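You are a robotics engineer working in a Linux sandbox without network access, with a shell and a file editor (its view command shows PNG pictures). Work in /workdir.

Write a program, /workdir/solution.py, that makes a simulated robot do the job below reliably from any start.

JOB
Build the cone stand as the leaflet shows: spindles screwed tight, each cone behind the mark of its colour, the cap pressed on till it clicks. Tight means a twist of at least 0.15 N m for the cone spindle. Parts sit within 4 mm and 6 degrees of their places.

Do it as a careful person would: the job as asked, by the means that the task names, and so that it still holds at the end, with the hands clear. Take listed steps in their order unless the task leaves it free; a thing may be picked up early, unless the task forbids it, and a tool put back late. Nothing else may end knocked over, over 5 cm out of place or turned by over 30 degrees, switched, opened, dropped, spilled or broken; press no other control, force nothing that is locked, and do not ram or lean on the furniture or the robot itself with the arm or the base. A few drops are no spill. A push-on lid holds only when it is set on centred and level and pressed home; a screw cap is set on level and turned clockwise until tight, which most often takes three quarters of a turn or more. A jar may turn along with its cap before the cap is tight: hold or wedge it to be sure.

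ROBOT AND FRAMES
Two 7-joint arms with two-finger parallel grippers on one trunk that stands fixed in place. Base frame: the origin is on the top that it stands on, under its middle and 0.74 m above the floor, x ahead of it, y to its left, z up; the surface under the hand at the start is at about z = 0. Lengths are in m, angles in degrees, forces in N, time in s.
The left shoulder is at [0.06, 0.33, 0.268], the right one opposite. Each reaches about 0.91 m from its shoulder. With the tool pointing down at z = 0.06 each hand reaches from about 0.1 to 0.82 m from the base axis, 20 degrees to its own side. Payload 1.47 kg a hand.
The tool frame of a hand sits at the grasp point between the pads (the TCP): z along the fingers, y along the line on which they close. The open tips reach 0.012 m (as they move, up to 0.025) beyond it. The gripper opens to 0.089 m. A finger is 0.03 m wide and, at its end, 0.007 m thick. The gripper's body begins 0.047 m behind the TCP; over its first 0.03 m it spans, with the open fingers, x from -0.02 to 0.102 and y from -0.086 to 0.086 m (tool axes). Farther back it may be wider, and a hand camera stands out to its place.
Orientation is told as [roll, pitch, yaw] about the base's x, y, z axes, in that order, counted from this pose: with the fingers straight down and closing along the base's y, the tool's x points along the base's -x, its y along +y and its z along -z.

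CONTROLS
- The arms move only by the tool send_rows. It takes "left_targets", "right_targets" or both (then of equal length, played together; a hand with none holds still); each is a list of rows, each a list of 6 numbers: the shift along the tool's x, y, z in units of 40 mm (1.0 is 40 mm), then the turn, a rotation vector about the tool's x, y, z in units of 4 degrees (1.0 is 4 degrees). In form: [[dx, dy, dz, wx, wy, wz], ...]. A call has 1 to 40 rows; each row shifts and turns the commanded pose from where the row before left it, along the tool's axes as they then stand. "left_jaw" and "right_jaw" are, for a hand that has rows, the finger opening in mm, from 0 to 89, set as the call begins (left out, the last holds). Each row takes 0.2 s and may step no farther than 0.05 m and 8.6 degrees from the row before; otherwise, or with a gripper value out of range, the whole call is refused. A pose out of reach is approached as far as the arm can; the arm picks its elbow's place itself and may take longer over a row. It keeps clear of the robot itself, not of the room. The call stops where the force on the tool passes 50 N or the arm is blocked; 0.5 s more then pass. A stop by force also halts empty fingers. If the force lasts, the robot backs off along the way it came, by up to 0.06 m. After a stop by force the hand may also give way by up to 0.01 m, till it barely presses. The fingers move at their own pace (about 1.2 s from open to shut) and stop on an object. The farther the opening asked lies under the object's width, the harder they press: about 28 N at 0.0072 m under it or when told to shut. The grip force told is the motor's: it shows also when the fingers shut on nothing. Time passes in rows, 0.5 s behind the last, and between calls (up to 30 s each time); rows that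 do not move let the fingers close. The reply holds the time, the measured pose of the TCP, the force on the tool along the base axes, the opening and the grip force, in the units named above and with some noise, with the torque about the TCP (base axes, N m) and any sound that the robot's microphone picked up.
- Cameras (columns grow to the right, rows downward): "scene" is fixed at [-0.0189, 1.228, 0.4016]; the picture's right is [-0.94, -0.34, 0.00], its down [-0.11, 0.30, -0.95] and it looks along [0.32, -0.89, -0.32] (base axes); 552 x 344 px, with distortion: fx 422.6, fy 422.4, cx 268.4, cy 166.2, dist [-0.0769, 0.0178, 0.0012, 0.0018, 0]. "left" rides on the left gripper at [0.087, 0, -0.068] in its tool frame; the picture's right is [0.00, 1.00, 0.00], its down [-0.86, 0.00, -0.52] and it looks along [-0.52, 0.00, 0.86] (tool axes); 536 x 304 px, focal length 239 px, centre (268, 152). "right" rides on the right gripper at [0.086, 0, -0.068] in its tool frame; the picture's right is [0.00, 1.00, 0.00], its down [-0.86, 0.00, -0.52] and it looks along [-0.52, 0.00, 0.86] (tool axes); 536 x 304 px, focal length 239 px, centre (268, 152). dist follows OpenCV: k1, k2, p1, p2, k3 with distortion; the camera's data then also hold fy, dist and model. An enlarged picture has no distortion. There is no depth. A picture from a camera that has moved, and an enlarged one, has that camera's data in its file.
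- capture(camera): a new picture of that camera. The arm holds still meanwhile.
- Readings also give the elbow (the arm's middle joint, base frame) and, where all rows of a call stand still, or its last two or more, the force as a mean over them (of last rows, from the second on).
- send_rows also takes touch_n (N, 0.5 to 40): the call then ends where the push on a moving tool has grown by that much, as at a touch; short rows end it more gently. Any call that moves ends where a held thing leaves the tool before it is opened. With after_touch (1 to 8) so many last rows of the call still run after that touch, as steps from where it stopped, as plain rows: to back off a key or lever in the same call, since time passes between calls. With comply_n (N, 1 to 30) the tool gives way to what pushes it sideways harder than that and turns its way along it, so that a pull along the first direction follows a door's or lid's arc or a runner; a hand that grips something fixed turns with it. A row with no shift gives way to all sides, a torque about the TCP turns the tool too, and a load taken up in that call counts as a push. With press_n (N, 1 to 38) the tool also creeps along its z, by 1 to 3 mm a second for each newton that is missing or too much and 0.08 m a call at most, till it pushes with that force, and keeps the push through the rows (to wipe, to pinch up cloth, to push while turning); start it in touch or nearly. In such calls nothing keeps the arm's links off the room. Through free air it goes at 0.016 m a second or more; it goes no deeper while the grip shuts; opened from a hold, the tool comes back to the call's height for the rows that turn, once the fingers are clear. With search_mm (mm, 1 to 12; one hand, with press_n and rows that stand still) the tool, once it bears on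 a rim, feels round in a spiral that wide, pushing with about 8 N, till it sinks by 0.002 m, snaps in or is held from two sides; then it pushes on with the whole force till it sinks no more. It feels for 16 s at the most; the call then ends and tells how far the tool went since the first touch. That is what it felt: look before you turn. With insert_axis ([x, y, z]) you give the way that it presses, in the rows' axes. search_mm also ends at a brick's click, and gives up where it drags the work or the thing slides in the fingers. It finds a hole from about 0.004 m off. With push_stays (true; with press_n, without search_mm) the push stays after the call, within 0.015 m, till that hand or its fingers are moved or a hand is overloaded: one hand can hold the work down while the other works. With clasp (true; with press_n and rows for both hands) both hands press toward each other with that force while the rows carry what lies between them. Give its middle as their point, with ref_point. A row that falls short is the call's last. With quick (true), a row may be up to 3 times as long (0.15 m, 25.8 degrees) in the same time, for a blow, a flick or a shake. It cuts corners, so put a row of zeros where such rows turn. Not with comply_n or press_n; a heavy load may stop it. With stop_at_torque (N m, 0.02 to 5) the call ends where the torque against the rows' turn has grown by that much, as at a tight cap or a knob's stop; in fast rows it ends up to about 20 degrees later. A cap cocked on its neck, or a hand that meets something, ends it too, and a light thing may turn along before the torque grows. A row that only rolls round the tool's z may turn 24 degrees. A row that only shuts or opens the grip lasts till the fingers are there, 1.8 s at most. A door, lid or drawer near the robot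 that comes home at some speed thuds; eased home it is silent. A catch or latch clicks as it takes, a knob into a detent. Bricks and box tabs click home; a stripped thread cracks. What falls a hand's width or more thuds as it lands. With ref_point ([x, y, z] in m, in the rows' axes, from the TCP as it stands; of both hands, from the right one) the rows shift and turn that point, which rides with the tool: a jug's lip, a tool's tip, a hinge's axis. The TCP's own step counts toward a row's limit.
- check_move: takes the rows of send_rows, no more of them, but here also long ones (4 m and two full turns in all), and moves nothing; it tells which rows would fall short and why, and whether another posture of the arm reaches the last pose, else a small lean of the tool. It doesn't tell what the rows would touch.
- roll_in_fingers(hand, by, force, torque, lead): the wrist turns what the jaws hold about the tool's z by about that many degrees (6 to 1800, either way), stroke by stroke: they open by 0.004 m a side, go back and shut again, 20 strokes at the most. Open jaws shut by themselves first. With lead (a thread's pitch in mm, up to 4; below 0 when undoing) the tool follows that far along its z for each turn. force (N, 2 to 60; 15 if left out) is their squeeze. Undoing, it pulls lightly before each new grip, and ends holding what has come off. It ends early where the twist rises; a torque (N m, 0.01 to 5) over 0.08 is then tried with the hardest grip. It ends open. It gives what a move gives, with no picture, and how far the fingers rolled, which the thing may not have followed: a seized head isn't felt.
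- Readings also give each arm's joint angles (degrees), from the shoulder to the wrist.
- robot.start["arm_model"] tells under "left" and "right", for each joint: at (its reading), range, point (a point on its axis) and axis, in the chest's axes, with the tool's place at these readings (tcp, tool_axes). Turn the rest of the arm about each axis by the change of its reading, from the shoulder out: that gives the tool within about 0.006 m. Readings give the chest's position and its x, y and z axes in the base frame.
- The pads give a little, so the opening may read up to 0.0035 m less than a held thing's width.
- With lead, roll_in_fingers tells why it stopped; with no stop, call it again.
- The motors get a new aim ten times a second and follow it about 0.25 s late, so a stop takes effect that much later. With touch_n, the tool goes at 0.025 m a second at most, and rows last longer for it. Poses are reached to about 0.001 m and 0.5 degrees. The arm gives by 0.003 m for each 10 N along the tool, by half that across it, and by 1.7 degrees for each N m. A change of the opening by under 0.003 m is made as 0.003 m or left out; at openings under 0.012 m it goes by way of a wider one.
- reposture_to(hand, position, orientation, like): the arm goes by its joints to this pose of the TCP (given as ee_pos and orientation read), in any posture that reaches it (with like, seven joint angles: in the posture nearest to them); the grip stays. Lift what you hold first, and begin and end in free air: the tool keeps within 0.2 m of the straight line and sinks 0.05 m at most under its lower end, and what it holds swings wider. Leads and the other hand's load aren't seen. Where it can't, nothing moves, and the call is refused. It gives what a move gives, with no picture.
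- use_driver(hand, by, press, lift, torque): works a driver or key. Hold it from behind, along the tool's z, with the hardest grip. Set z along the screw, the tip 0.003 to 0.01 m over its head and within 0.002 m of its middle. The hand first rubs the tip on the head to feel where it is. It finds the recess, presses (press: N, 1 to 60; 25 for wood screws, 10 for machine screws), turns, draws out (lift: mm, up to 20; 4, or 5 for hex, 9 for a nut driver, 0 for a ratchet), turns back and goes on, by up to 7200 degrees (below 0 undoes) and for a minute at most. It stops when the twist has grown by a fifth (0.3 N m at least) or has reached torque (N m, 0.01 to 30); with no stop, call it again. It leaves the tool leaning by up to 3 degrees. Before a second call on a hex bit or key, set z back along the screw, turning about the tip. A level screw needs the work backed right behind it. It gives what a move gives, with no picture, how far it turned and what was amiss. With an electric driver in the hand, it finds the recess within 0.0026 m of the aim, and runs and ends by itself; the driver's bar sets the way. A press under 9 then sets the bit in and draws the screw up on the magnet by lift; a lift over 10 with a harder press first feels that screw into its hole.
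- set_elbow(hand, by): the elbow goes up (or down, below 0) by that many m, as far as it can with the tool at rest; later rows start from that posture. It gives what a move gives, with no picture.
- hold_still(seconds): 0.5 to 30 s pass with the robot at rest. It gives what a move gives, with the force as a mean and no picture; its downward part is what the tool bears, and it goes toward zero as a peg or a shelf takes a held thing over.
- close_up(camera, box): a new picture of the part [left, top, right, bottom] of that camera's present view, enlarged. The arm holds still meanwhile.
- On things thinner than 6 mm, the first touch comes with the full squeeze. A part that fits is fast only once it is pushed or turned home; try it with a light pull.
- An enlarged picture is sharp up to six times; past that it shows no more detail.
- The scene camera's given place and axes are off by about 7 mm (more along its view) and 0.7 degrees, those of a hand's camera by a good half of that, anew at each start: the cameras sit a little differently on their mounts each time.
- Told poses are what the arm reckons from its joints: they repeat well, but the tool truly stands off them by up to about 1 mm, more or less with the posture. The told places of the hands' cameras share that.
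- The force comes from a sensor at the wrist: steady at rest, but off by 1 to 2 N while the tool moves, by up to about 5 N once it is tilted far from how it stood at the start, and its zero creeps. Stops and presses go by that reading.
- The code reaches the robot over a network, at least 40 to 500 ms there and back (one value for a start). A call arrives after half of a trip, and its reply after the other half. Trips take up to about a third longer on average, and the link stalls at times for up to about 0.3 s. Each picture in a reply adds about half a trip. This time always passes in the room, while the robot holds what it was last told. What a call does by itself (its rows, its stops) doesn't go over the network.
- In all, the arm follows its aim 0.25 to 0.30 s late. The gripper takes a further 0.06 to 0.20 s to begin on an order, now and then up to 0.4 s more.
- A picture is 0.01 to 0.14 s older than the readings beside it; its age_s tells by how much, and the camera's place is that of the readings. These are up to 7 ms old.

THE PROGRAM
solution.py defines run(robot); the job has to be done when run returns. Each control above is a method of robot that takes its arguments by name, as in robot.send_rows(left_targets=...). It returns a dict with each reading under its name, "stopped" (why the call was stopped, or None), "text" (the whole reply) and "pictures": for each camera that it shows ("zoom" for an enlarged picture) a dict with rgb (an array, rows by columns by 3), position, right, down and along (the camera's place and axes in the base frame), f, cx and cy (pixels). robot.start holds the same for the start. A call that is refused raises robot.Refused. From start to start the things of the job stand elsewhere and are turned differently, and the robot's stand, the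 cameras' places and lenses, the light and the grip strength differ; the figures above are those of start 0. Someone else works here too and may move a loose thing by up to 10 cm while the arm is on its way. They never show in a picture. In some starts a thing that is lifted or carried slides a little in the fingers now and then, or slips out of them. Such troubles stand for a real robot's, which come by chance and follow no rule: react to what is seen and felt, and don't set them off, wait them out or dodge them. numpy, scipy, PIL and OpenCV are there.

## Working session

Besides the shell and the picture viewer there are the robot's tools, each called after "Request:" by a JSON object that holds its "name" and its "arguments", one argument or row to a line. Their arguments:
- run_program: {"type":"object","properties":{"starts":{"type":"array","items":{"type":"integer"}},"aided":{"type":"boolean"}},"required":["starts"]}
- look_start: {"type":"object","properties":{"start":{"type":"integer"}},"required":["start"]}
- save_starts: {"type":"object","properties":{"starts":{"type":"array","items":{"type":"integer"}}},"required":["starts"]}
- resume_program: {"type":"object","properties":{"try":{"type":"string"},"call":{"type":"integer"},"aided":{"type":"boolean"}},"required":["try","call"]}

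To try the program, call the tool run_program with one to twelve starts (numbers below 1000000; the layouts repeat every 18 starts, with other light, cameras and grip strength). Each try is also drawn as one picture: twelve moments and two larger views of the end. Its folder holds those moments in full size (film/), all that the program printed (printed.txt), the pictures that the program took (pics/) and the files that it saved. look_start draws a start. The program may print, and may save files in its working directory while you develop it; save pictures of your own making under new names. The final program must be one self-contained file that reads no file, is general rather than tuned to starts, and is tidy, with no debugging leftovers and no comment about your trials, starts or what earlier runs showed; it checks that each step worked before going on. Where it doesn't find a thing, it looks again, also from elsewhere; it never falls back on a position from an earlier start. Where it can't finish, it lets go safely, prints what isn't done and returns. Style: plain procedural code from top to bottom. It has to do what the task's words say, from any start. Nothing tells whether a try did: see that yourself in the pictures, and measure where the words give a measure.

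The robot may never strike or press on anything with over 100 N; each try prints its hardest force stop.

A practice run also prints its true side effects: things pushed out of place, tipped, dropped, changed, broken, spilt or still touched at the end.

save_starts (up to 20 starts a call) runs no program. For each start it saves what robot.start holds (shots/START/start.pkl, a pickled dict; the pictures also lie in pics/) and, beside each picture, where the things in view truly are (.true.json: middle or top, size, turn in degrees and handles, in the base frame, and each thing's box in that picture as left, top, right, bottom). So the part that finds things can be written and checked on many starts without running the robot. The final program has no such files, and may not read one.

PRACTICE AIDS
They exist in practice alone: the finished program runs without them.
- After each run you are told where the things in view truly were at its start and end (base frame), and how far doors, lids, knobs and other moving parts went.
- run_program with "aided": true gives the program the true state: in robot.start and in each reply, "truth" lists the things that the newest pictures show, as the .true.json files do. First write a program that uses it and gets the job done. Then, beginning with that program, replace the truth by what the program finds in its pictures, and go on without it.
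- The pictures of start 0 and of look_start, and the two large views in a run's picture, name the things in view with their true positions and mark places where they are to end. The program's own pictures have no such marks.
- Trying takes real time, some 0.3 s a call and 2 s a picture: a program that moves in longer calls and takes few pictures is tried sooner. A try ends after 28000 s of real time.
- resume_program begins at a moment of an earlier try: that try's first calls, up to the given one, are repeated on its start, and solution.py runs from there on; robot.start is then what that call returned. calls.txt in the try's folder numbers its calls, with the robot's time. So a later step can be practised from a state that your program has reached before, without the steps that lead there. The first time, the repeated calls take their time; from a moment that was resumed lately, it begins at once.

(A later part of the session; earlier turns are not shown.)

View /workdir/tmp/m0.png

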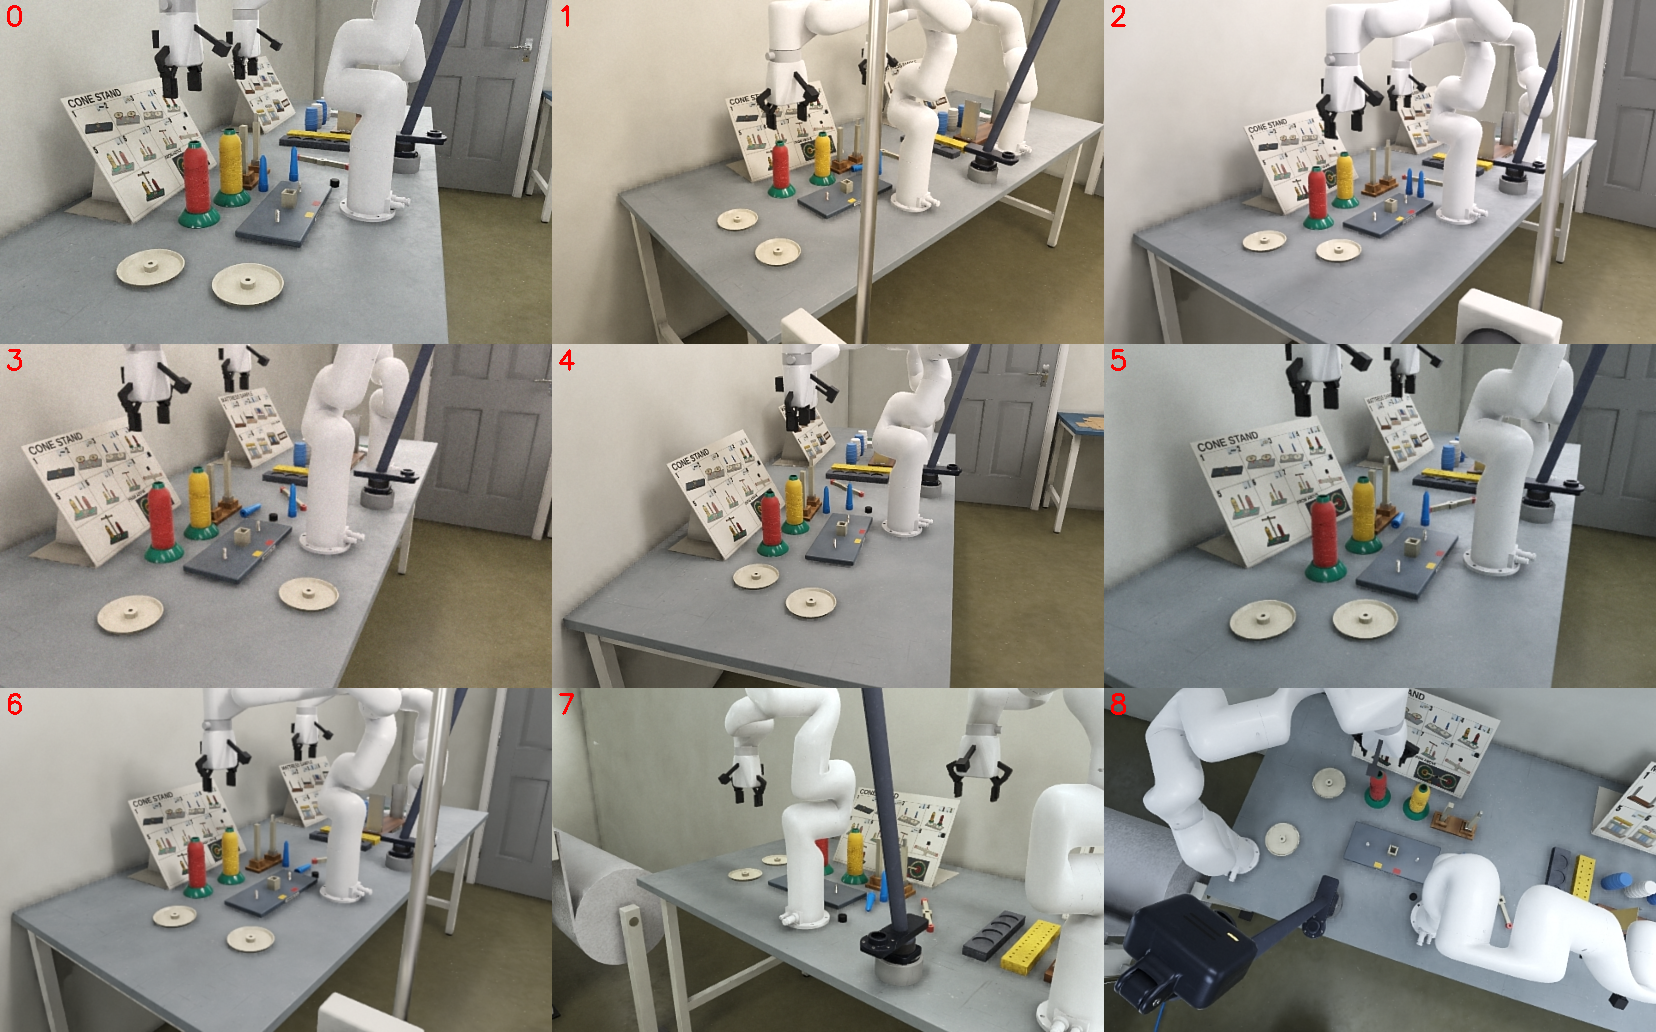

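View /workdir/tmp/m1.png

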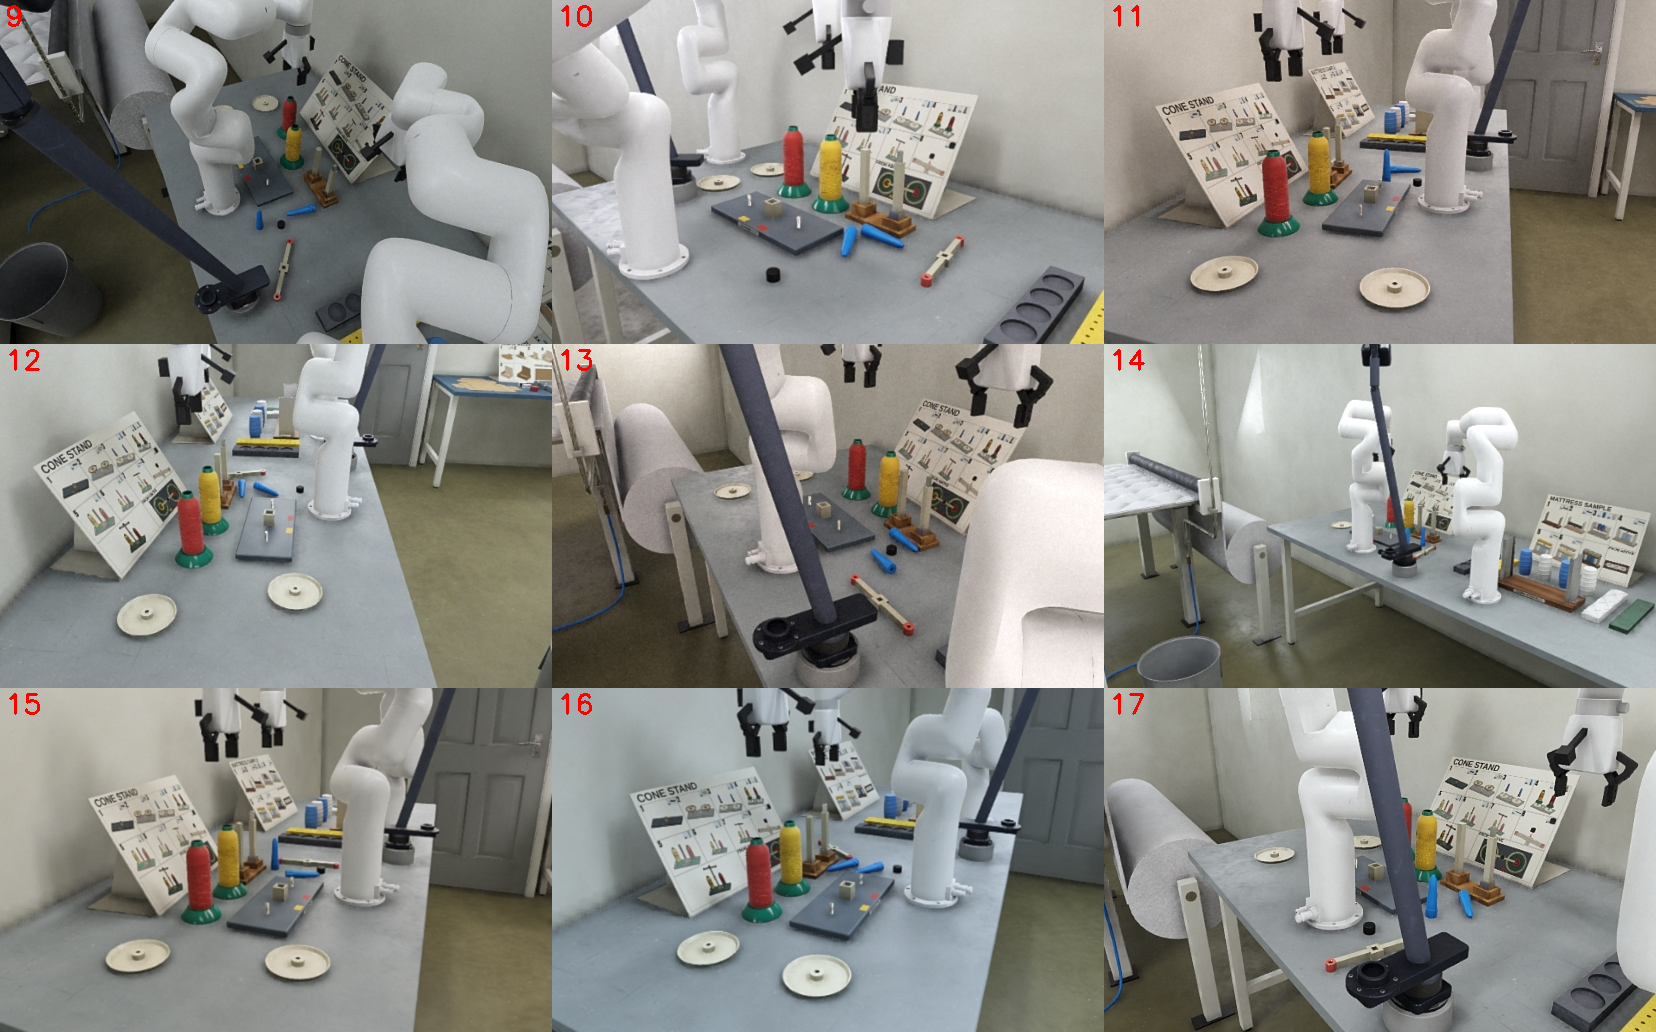

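```bash
cd /workdir; cat > solution.py <<'E'
import numpy as np
def run(robot):
    r=robot.send_rows(right_targets=[[0,0,-1,0,0,0]]*3+[[0,-1,0,0,0,0]]*3,left_targets=[[0,0,-1,0,0,0]]*3+[[0,1,0,0,0,0]]*3)
    print(r['text']); print(r.keys(), r['pictures'].keys())
    for box in ([255,80,435,225],[265,90,350,160],[340,90,430,160],[260,150,350,220],[335,150,425,220],[155,180,295,260],[280,140,370,240],[360,225,430,295],[200,250,240,290],[280,215,360,265],[215,115,300,220],[135,155,235,200]):
        r=robot.close_up(camera='scene',box=box)
        z=r['pictures']['zoom']
        print(z['rgb'].shape,{k:v for k,v in z.items() if k!='rgb'})
    print(r['text'])
E
```

```text
(no output)
```

Request:
{"name": "run_program", "arguments": {
  "starts": [10],
  "aided": true
}}

```text
start 10: the program ran to its end; ended at 4 s after 13 calls; force stops 0; side effects: none; picture: runs/002_start10/film.png
truly, at the start (base frame, m): cone dish middle [0.09, 0.084, 0.007], turned -130.0 degrees; thread cone middle [0.393, -0.065, 0.084], turned 41.0 degrees; cone dish middle [0.219, 0.199, 0.007], turned 170.0 degrees; thread cone middle [0.301, 0.03, 0.084], turned 65.0 degrees; lower pole middle [0.467, -0.134, 0.087], turned -45.0 degrees; upper pole middle [0.53, -0.198, 0.094], turned -45.0 degrees; thread guide bar middle [0.596, -0.335, 0.008], turned 55.0 degrees; cone spindle middle [0.423, -0.273, 0.01], turned -102.0 degrees; cone spindle middle [0.495, -0.251, 0.01], turned -41.0 degrees; pole cap middle [0.288, -0.386, 0.009], turned 27.0 degrees; leaflet middle [0.549, 0.066, 0.133], turned -48.0 degrees; cone stand base middle [0.265, -0.159, 0.026], turned -45.0 degrees; base foam middle [0.696, -0.499, 0.012], turned 45.0 degrees
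truly, at the end (base frame, m): cone dish middle [0.09, 0.084, 0.007], turned -130.0 degrees; thread cone middle [0.393, -0.065, 0.084], turned 41.0 degrees; cone dish middle [0.219, 0.199, 0.007], turned 170.0 degrees; thread cone middle [0.301, 0.03, 0.084], turned 65.0 degrees; lower pole middle [0.467, -0.134, 0.087], turned -45.0 degrees; upper pole middle [0.53, -0.198, 0.094], turned -45.0 degrees; thread guide bar middle [0.596, -0.335, 0.008], turned 55.0 degrees; cone spindle middle [0.423, -0.273, 0.01], turned -102.0 degrees; cone spindle middle [0.495, -0.251, 0.01], turned -41.0 degrees; pole cap middle [0.288, -0.386, 0.009], turned 27.0 degrees; leaflet middle [0.549, 0.066, 0.133], turned -48.0 degrees
ht': array([ 1.    , -0.0042,  0.    ]), 'down': array([-0.0013, -0.3117, -0.9502]), 'along': array([ 0.004 ,  0.9502, -0.3117]), 'f': 2152.0, 'cx': -297.8, 'cy': 376.8, 'age_s': 0.088}
(347, 552, 3) {'position': array([ 0.3674, -1.0553,  0.4201]), 'right': array([ 1.    , -0.0042,  0.    ]), 'down': array([-0.0013, -0.3117, -0.9502]), 'along': array([ 0.004 ,  0.9502, -0.3117]), 'f': 2175.7, 'cx': 95.0, 'cy': 80.3, 'age_s': 0.095}
(347, 552, 3) {'position': array([ 0.3674, -1.0553,  0.4201]), 'right': array([ 1.    , -0.0042,  0.    ]), 'down': array([-0.0013, -0.3117, -0.9502]), 'along': array([ 0.004 ,  0.9502, -0.3117]), 'f': 2159.9, 'cx': -274.4, 'cy': 80.5, 'age_s': 0.075}
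(347, 552, 3) {'position': array([ 0.3674, -1.0553,  0.4201]), 'right': array([ 1.    , -0.0042,  0.    ]), 'down': array([-0.0013, -0.3117, -0.9502]), 'along': array([ 0.004 ,  0.9502, -0.3117]), 'f': 1724.0, 'cx': 447.8, 'cy': -38.8, 'age_s': 0.092}
(347, 552, 3) {'position': array([ 0.3674, -1.0553,  0.4201]), 'right': array([ 1.    , -0.0042,  0.    ]), 'down': array([-0.0013, -0.3117, -0.9502]), 'along': array([ 0.004 ,  0.9502, -0.3117]), 'f': 1519.4, 'cx': 80.1, 'cy': 90.8, 'age_s': 0.062}
(347, 552, 3) {'position': array([ 0.3674, -1.0553,  0.4201]), 'right': array([ 1.    , -0.0042,  0.    ]), 'down': array([-0.0013, -0.3117, -0.9502]), 'along': array([ 0.004 ,  0.9502, -0.3117]), 'f': 2133.9, 'cx': -342.9, 'cy': -285.8, 'age_s': 0.099}
(347, 552, 3) {'position': array([ 0.3674, -1.0553,  0.4201]), 'right': array([ 1.    , -0.0042,  0.    ]), 'down': array([-0.0013, -0.3117, -0.9502]), 'along': array([ 0.004 ,  0.9502, -0.3117]), 'f': 3756.8, 'cx': 691.5, 'cy': -716.8, 'age_s': 0.116}
(347, 552, 3) {'position': array([ 0.3674, -1.0553,  0.4201]), 'right': array([ 1.    , -0.0042,  0.    ]), 'down': array([-0.0013, -0.3117, -0.9502]), 'along': array([ 0.004 ,  0.9502, -0.3117]), 'f': 3026.0, 'cx': -79.9, 'cy': -335.5, 'age_s': 0.076}
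(347, 552, 3) {'position': array([ 0.3674, -1.0553,  0.4201]), 'right': array([ 1.    , -0.0042,  0.    ]), 'down': array([-0.0013, -0.3117, -0.9502]), 'along': array([ 0.004 ,  0.9502, -0.3117]), 'f': 1451.1, 'cx': 312.1, 'cy': 169.0, 'age_s': 0.056}
(347, 552, 3) {'position': array([ 0.3674, -1.0553,  0.4201]), 'right': array([ 1.    , -0.0042,  0.    ]), 'down': array([-0.0013, -0.3117, -0.9502]), 'along': array([ 0.004 ,  0.9502, -0.3117]), 'f': 2405.5, 'cx': 734.3, 'cy': 111.3, 'age_s': 0.063}
5.46 times; it has an f, cx and cy of its own
```

Request:
{"name": "look_start", "arguments": {
  "start": 10
}}

```text
time_s: 0.0
left_ee_pos: [0.3884, 0.0454, 0.3295]
left_orientation: [0.0, 0.1, 0.0]
left_contact_force: [0.0, 0.0, 0.0]
left_moment: [0.0, 0.0, 0.0]
left_finger_gap: 0.0888
left_finger_force: 0.0
left_joint angles: [42.8, -8.7, -1.8, 109.6, -0.2, 79.1, -138.9]
left_elbow: [0.0668, 0.3258, 0.5661]
right_ee_pos: [0.4383, -0.3672, 0.2792]
right_orientation: [0.0, 0.0, 0.0]
right_contact_force: [0.0, 0.0, 0.0]
right_moment: [0.0, 0.0, 0.0]
right_finger_gap: 0.0888
right_finger_force: 0.0
right_joint angles: [76.4, -50.6, -58.4, 124.2, -41.2, 88.8, -148.4]
right_elbow: [0.0539, -0.5439, 0.475]
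chest position: [-0.0, -0.0001, 0.268]
chest axes: [[1.0, -0.0002, 0.0], [0.0002, 1.0, 0.0], [0.0, 0.0, 1.0]]
pictures: runs/003_start10/pics/000_scene.png, runs/003_start10/pics/000_right.png, runs/003_start10/pics/000_left.png
```

```bash
cd /workdir; ls runs/002_start10 runs/002_start10/pics runs/002_start10/film; head -c 2500 runs/002_start10/printed.txt; cat runs/002_start10/calls.txt; cat > tmp/tile.py <<'E'
import sys, cv2, numpy as np
out=sys.argv[1]; n=int(sys.argv[2]); fs=sys.argv[3:]
ims=[cv2.imread(f) for f in fs]
H=max(i.shape[0] for i in ims); W=max(i.shape[1] for i in ims)
rows=(len(ims)+n-1)//n
M=np.zeros((rows*H,n*W,3),np.uint8)
for k,(i,f) in enumerate(zip(ims,fs)):
    i=i.copy(); cv2.putText(i,f.split('/')[-1][:-4],(3,14),0,0.45,(255,0,255),1)
    M[k//n*H:k//n*H+i.shape[0],k%n*W:k%n*W+i.shape[1]]=i
cv2.imwrite(out,M)
E
python3 tmp/tile.py tmp/a.png 3 runs/002_start10/pics/*zoom*.png
```

```text
runs/002_start10:
calls.txt
film
film.png
pics
printed.txt
solution.py

runs/002_start10/film:
00_0s.png
01_0s.png
02_0s.png
03_0s.png
04_0s.png
05_0s.png
06_4s.png
07_4s.png
08_4s.png
09_4s.png
10_4s.png
11_4s.png

runs/002_start10/pics:
000_left.json
000_left.png
000_right.json
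000_right.png
000_scene.json
000_scene.png
002_zoom.json
002_zoom.png
003_zoom.json
003_zoom.png
004_zoom.json
004_zoom.png
005_zoom.json
005_zoom.png
006_zoom.json
006_zoom.png
007_zoom.json
007_zoom.png
008_zoom.json
008_zoom.png
009_zoom.json
009_zoom.png
010_zoom.json
010_zoom.png
011_zoom.json
011_zoom.png
012_zoom.json
012_zoom.png
013_zoom.json
013_zoom.png
time_s: 1.9
left_ee_pos: [0.3882, 0.1664, 0.4497]
left_orientation: [-0.1, 0.1, 0.0]
left_contact_force: [0.4, 0.5, 0.0]
left_moment: [-0.07, 0.05, 0.01]
left_finger_gap: 0.0888
left_finger_force: 0.0
left_joint angles: [36.9, -17.0, -8.1, 97.3, -2.2, 99.6, -151.2]
left_elbow: [0.0359, 0.3571, 0.563]
right_ee_pos: [0.4383, -0.4869, 0.3993]
right_orientation: [0.1, 0.0, 0.0]
right_contact_force: [-0.3, 0.1, 0.6]
right_moment: [-0.01, -0.04, 0.0]
right_finger_gap: 0.0888
right_finger_force: 0.0
right_joint angles: [75.3, -47.6, -57.5, 97.7, -40.7, 107.6, -165.9]
right_elbow: [0.053, -0.5319, 0.486]
left joints allow a turn about the tool's z of: [30.0, -340.0]
right joints allow a turn about the tool's z of: [360.0, -30.0]
chest position: [-0.0, -0.0001, 0.268]
chest axes: [[1.0, 0.0, 0.0], [0.0, 1.0, 0.0], [0.0, 0.0, 1.0]]
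dict_keys(['stopped', 'text', 'time_s', 'left_ee_pos', 'left_orientation', 'left_contact_force', 'left_moment', 'left_finger_gap', 'left_finger_force', 'left_joint angles', 'left_elbow', 'right_ee_pos', 'right_orientation', 'right_contact_force', 'right_moment', 'right_finger_gap', 'right_finger_force', 'right_joint angles', 'right_elbow', "left joints allow a turn about the tool's z of", "right joints allow a turn about the tool's z of", 'chest position', 'chest axes', 'truth', 'pictures']) dict_keys([])
(347, 552, 3) {'position': array([ 0.3674, -1.0553,  0.4201]), 'right': array([ 1.    , -0.0042,  0.    ]), 'down': array([-0.0013, -0.3117, -0.9502]), 'along': array([ 0.004 ,  0.9502, -0.3117]), 'f': 1040.6, 'cx': 92.7, 'cy': 206.3, 'age_s': 0.111}
(347, 552, 3) {'position': array([ 0.3674, -1.0553,  0.4201]), 'right': array([ 1.    , -0.0042,  0.    ]), 'down': array([-0.0013, -0.3117, -0.9502]), 'along': array([ 0.004 ,  0.9502, -0.3117]), 'f': 2170.5, 'cx': 82.6, 'cy': 377.1, 'age_s': 0.091}
(347, 552, 3) {'position': array([ 0.3674, -1.0553,  0.4201]), 'right': array([ 1.    , -0.0042,  0.    ]), 'down': array([-0.0013, -0.3117, -0.9502]), 'along': array([ 0.004 ,  0.9502, -0.3117]), 'f': 2152.0, 'cx': -297.8, 'cy': 376.8, 'age_s': 0.088}
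(347, 552, 3) {'position': array([ 0.3674, -1.0553,  0.4201]), 'right': array([ 1.    , -0.0042,  0.    ]), 'down': array([-0.0013, -0.3117, -0.9502]), 'along': array([ 0.004 ,  0.9502, -0.3117]), 'f': 2175.7, 'cx': 95.0, 'cy': 80.3, 'age_s': 0.095}
(347, 552, 3) {'position': array([ 0.3674, -1.0553,  0.4201]), 'right': array([ 1.    , -0.0042,  0.    ]), 'down': array([-0.0013, -0.3117, -0.9502])1 1.9 s send_rows
2 2.0 s close_up
3 2.2 s close_up
4 2.5 s close_up
5 2.7 s close_up
6 2.9 s close_up
7 3.0 s close_up
8 3.2 s close_up
9 3.4 s close_up
10 3.5 s close_up
11 3.7 s close_up
12 3.9 s close_up
13 4.0 s close_up
```

View /workdir/tmp/a.png

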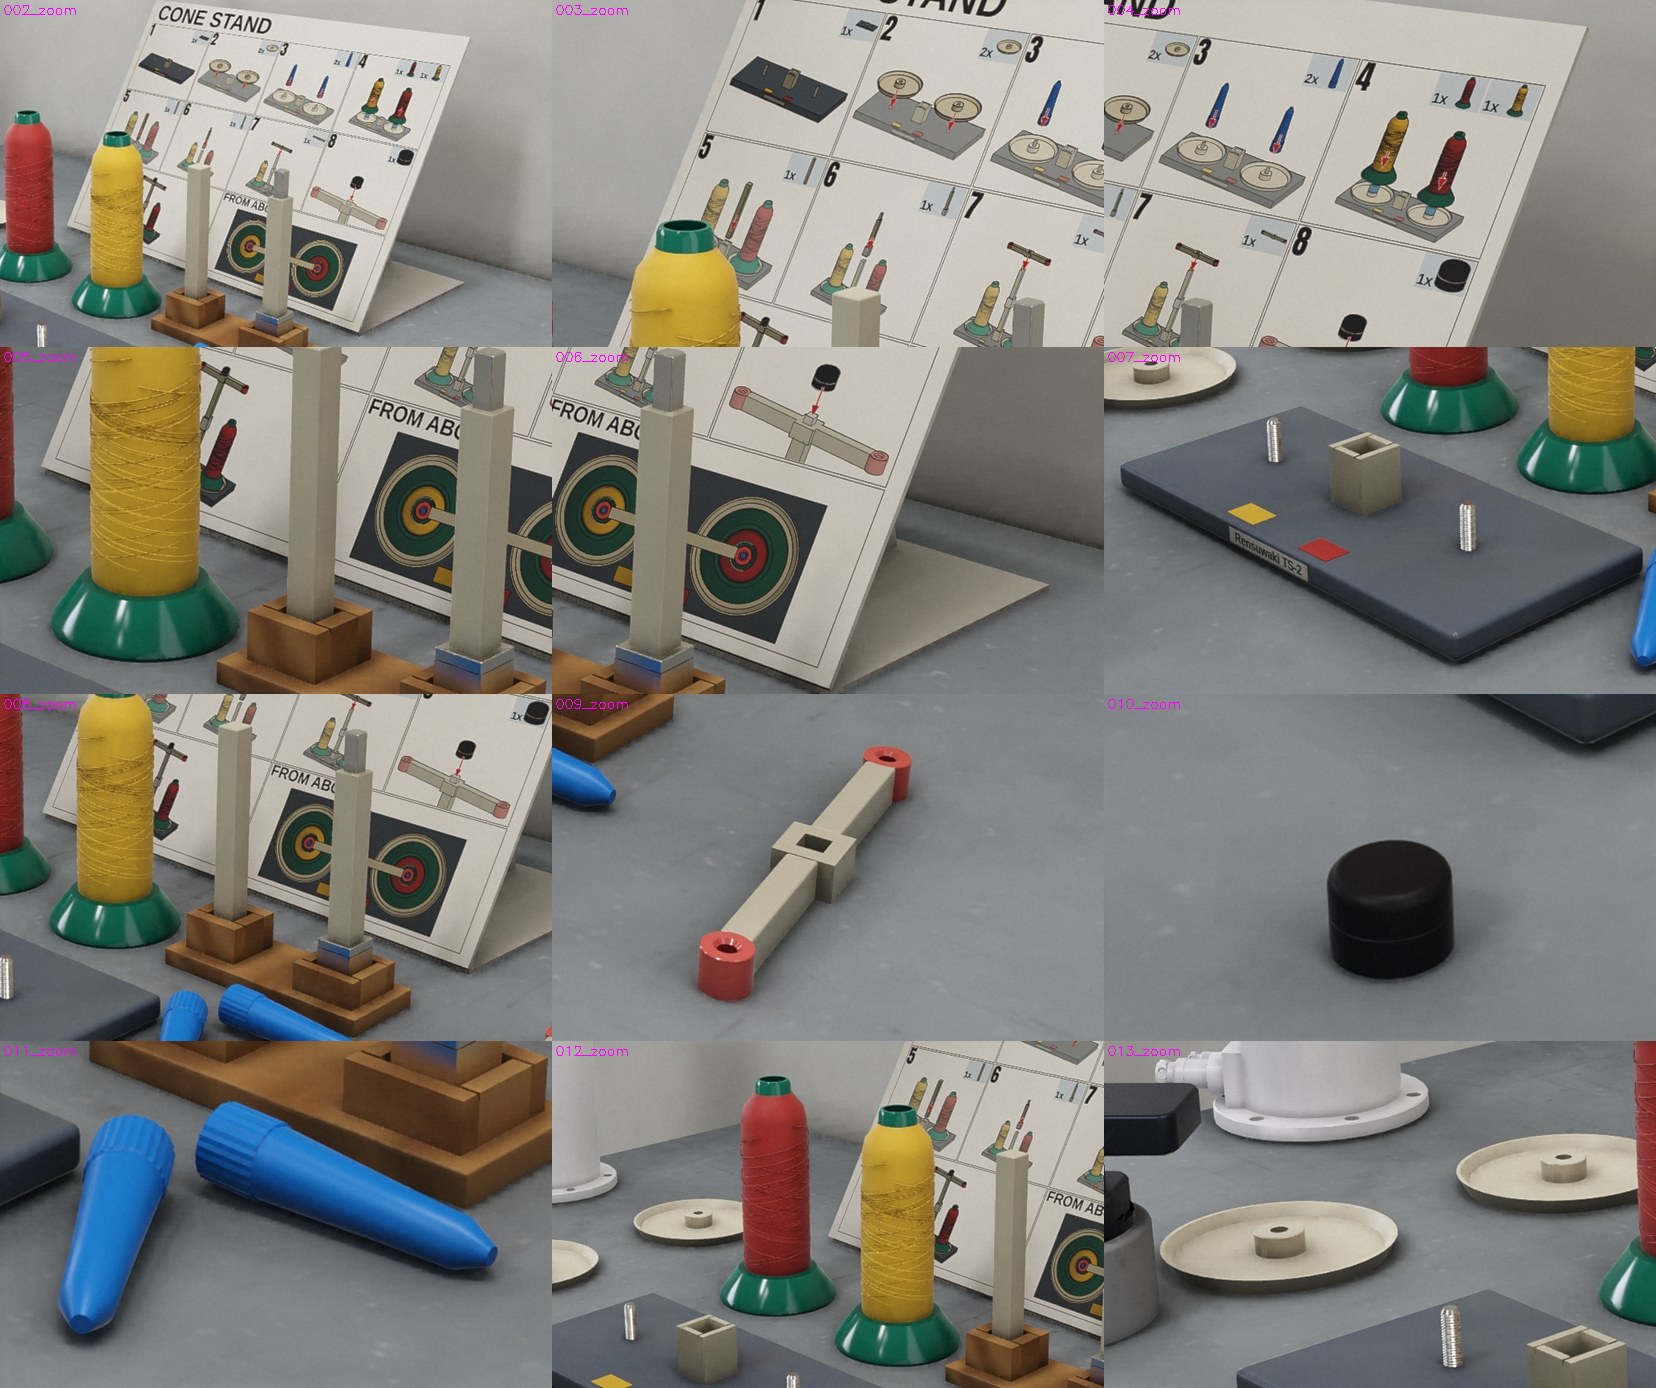

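View /workdir/runs/003_start10/pics/000_scene.png

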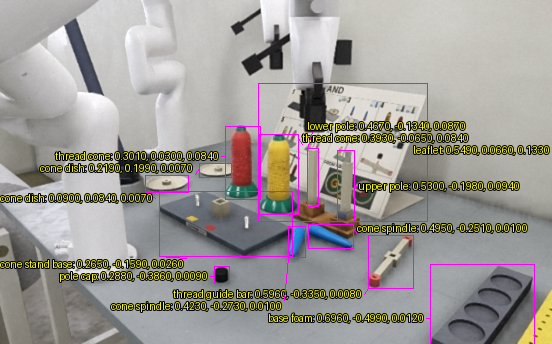

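```bash
cd /workdir
cat > tmp/k0.py <<'E'
import pickle, numpy as np
from scipy.spatial.transform import Rotation as Rot
np.set_printoptions(precision=4,suppress=True,linewidth=160)
for s in (0,8,10):
    d=pickle.load(open(f'shots/{s}/start.pkl','rb'))
    for h in ('left','right'):
        m=d['arm_model'][h]
        P=np.array(m['point']);A=np.array(m['axis']);q=np.radians(m['at']);tcp=np.array(m['tcp']);R=np.array(m['tool_axes']).T
        for j in range(7):
            r=Rot.from_rotvec(-q[j]*A[j]/np.linalg.norm(A[j])).as_matrix()
            P[j+1:]=(P[j+1:]-P[j])@r.T+P[j];A[j+1:]=A[j+1:]@r.T;tcp=r@(tcp-P[j])+P[j];R=r@R
        if s==0: print(h,'\n',np.hstack([P,A]),'\n',tcp,'\n',R)
for s in range(18):
    d=pickle.load(open(f'shots/{s}/start.pkl','rb'))
    o=[]
    for h in ('left','right'):
        c=d['pictures'][h]
        R=Rot.from_euler('xyz',d[h+'_orientation'],degrees=True).as_matrix()@np.diag([-1,1,-1])
        o.append(R.T@(c['position']-d[h+'_ee_pos']));o.append(R.T@c['along'])
    print(s,*o,d['left_joint angles'],d['right_joint angles'])
E
python3 tmp/k0.py; python3 tmp/tile.py tmp/a.png 3 shots/{0,1,2,7,8,10}/pics/000_left.png
```

```text
left 
 [[ 0.06    0.33    0.      0.      0.     -1.    ]
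 [ 0.06    0.33    0.      0.0001  1.      0.    ]
 [ 0.06    0.33    0.293   0.      0.     -1.    ]
 [ 0.1125  0.33    0.293   0.0001  1.     -0.    ]
 [ 0.0349  0.33    0.6355  0.0001 -0.0001 -1.    ]
 [ 0.0349  0.33    0.6355  0.0001  1.     -0.0001]
 [-0.0411  0.33    0.7326  0.0001  0.     -1.    ]] 
 [-0.0412  0.3301  0.8824] 
 [[-1.     -0.     -0.0001]
 [ 0.     -1.     -0.    ]
 [-0.0001 -0.      1.    ]]
right 
 [[ 0.06   -0.33    0.      0.      0.      1.    ]
 [ 0.06   -0.33    0.     -0.0001  1.      0.    ]
 [ 0.0599 -0.33    0.293  -0.     -0.      1.    ]
 [ 0.1124 -0.33    0.2931  0.      1.     -0.    ]
 [ 0.035  -0.3299  0.6356 -0.0001  0.0001  1.    ]
 [ 0.035  -0.3299  0.6356 -0.      1.0001 -0.0001]
 [-0.041  -0.3299  0.7326 -0.0001  0.      1.    ]] 
 [-0.0411 -0.3299  0.8824] 
 [[-1.     -0.0001 -0.0001]
 [ 0.0001 -1.      0.    ]
 [-0.0001  0.      1.    ]]
0 [ 0.0868  0.0006 -0.0682] [-0.5163  0.0013  0.8564] [ 0.0861  0.0003 -0.0687] [-0.5157  0.0006  0.8567] [-65.3, -19.7, 39.3, 123.3, 12.9, 72.6, 148.5] [41.8, 18.1, 4.7, 87.0, -1.5, 74.9, -133.3]
1 [ 0.0871 -0.0003 -0.0684] [-0.5174  0.0004  0.8557] [ 0.0862  0.0002 -0.0666] [-0.5179  0.001   0.8555] [-71.6, -15.3, 0.0, 117.0, 0.0, 78.3, 108.4] [31.4, 18.2, 11.3, 87.4, -3.5, 74.9, -136.9]
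2 [ 0.0862  0.0001 -0.0685] [-0.5175  0.0002  0.8556] [ 0.0867 -0.0005 -0.068 ] [-0.5181  0.0013  0.8554] [-69.3, -15.3, -2.0, 116.8, -0.6, 78.4, 108.9] [37.2, 13.8, 6.3, 94.2, -1.6, 72.1, -136.2]
3 [ 0.0863 -0.0005 -0.0682] [-0.5173 -0.0014  0.8558] [ 0.087  -0.0001 -0.0679] [-0.5171 -0.0009  0.8559] [-33.6, -15.1, 5.7, 120.5, 1.5, 74.5, 151.5] [34.6, 12.0, 8.0, 85.5, -1.7, 82.7, -137.3]
4 [ 0.0871  0.0009 -0.0687] [-0.5177  0.0008  0.8556] [ 0.0862  0.0005 -0.0683] [-0.5181  0.0001  0.8553] [-53.9, -31.2, 15.5, 123.3, 8.0, 87.0, 139.1] [31.3, 12.3, 11.6, 96.1, -2.5, 71.8, -136.5]
5 [ 0.0864  0.0006 -0.0682] [-0.5176  0.      0.8556] [ 0.0863  0.0003 -0.0679] [-0.5174 -0.0007  0.8558] [-47.6, -20.2, 11.5, 115.5, 4.0, 84.3, 142.8] [46.9, 7.5, 4.5, 90.0, -0.6, 82.5, -128.6]
6 [ 0.0858 -0.0001 -0.0684] [-0.5174 -0.0003  0.8558] [ 0.0864 -0.0002 -0.0683] [-0.5166  0.0007  0.8563] [-55.5, -24.6, 16.6, 122.4, 6.9, 81.4, 138.6] [42.7, 1.9, 4.5, 94.0, -0.1, 84.1, -132.7]
7 [ 0.0874  0.0003 -0.0683] [-0.5167 -0.0008  0.8561] [ 0.0867  0.0003 -0.0682] [-0.5169 -0.0007  0.856 ] [-70.5, -14.4, -1.0, 126.5, -0.3, 67.9, 108.6] [42.9, 2.2, 4.9, 97.7, -0.1, 80.0, -131.9]
8 [ 0.0864 -0.0005 -0.0683] [-0.5173  0.002   0.8558] [ 0.0868 -0.0003 -0.0682] [-0.5165  0.0005  0.8563] [45.3, 5.1, 4.5, 94.2, -0.5, 80.7, -130.2] [-86.1, -14.7, -2.4, 125.0, -0.6, 69.7, 91.7]
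9 [ 0.0867  0.0008 -0.0685] [-0.5171  0.0002  0.8559] [ 0.0863  0.0006 -0.0686] [-0.5162  0.      0.8564] [-59.0, -21.5, 27.9, 123.6, 10.3, 75.9, 144.7] [40.5, 17.3, 5.5, 88.2, -1.6, 74.5, -133.7]
10 [ 0.0866 -0.0005 -0.0686] [-0.5178  0.0004  0.8555] [ 0.0868 -0.0002 -0.0684] [-0.5174  0.001   0.8557] [42.8, -8.7, -1.8, 109.6, -0.2, 79.1, -138.9] [76.4, -50.6, -58.4, 124.2, -41.2, 88.8, -148.4]
11 [ 0.0861 -0.0003 -0.0685] [-0.5174 -0.0009  0.8557] [ 0.0865 -0.0003 -0.0684] [-0.5166 -0.0016  0.8563] [-51.3, -23.3, 16.3, 121.7, 6.5, 80.8, 142.7] [30.7, 10.6, 10.8, 84.0, -1.7, 85.7, -138.2]
12 [ 0.0869 -0.0006 -0.0682] [-0.5172  0.0009  0.8559] [ 0.0869  0.     -0.0682] [-0.517  0.     0.856] [-66.3, -23.4, 32.1, 119.3, 12.4, 80.9, 141.7] [29.9, 18.0, 12.6, 82.1, -3.9, 80.2, -137.3]
13 [ 0.0867 -0.0007 -0.0686] [-0.5171  0.001   0.8559] [ 0.087  -0.0006 -0.0682] [-0.5176  0.0008  0.8556] [-50.2, -26.5, 15.2, 120.0, 6.7, 85.8, 143.0] [46.8, 8.5, 5.1, 86.8, -0.8, 84.7, -128.1]
14 [ 0.0872 -0.0003 -0.0683] [-0.5187 -0.0004  0.855 ] [ 0.0872 -0.0002 -0.0681] [-0.518  -0.0004  0.8553] [-49.6, -28.4, 13.2, 122.3, 6.3, 85.5, 141.6] [45.4, 8.1, 6.6, 95.3, -0.9, 76.7, -127.9]
15 [ 0.0873  0.     -0.0681] [-0.5173 -0.0006  0.8558] [ 0.0871 -0.0001 -0.068 ] [-0.517  -0.0003  0.856 ] [-36.6, -30.1, 9.9, 124.4, 5.0, 85.5, 151.4] [44.8, 6.6, 5.8, 88.4, -0.6, 85.0, -129.4]
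16 [ 0.0869 -0.0002 -0.0686] [-0.5173  0.0006  0.8557] [ 0.0868 -0.0002 -0.0681] [-0.5177  0.0006  0.8556] [-63.1, -23.9, 25.0, 116.6, 9.9, 85.4, 139.1] [41.0, 16.5, 4.4, 88.8, -1.3, 74.7, -134.5]
17 [ 0.0858  0.0003 -0.0684] [-0.5177  0.0002  0.8556] [ 0.0859 -0.0002 -0.0682] [-0.517  -0.0003  0.856 ] [-35.2, -22.0, 5.9, 117.3, 2.2, 84.5, 150.0] [36.2, 13.5, 7.4, 94.3, -1.9, 72.2, -136.3]
```

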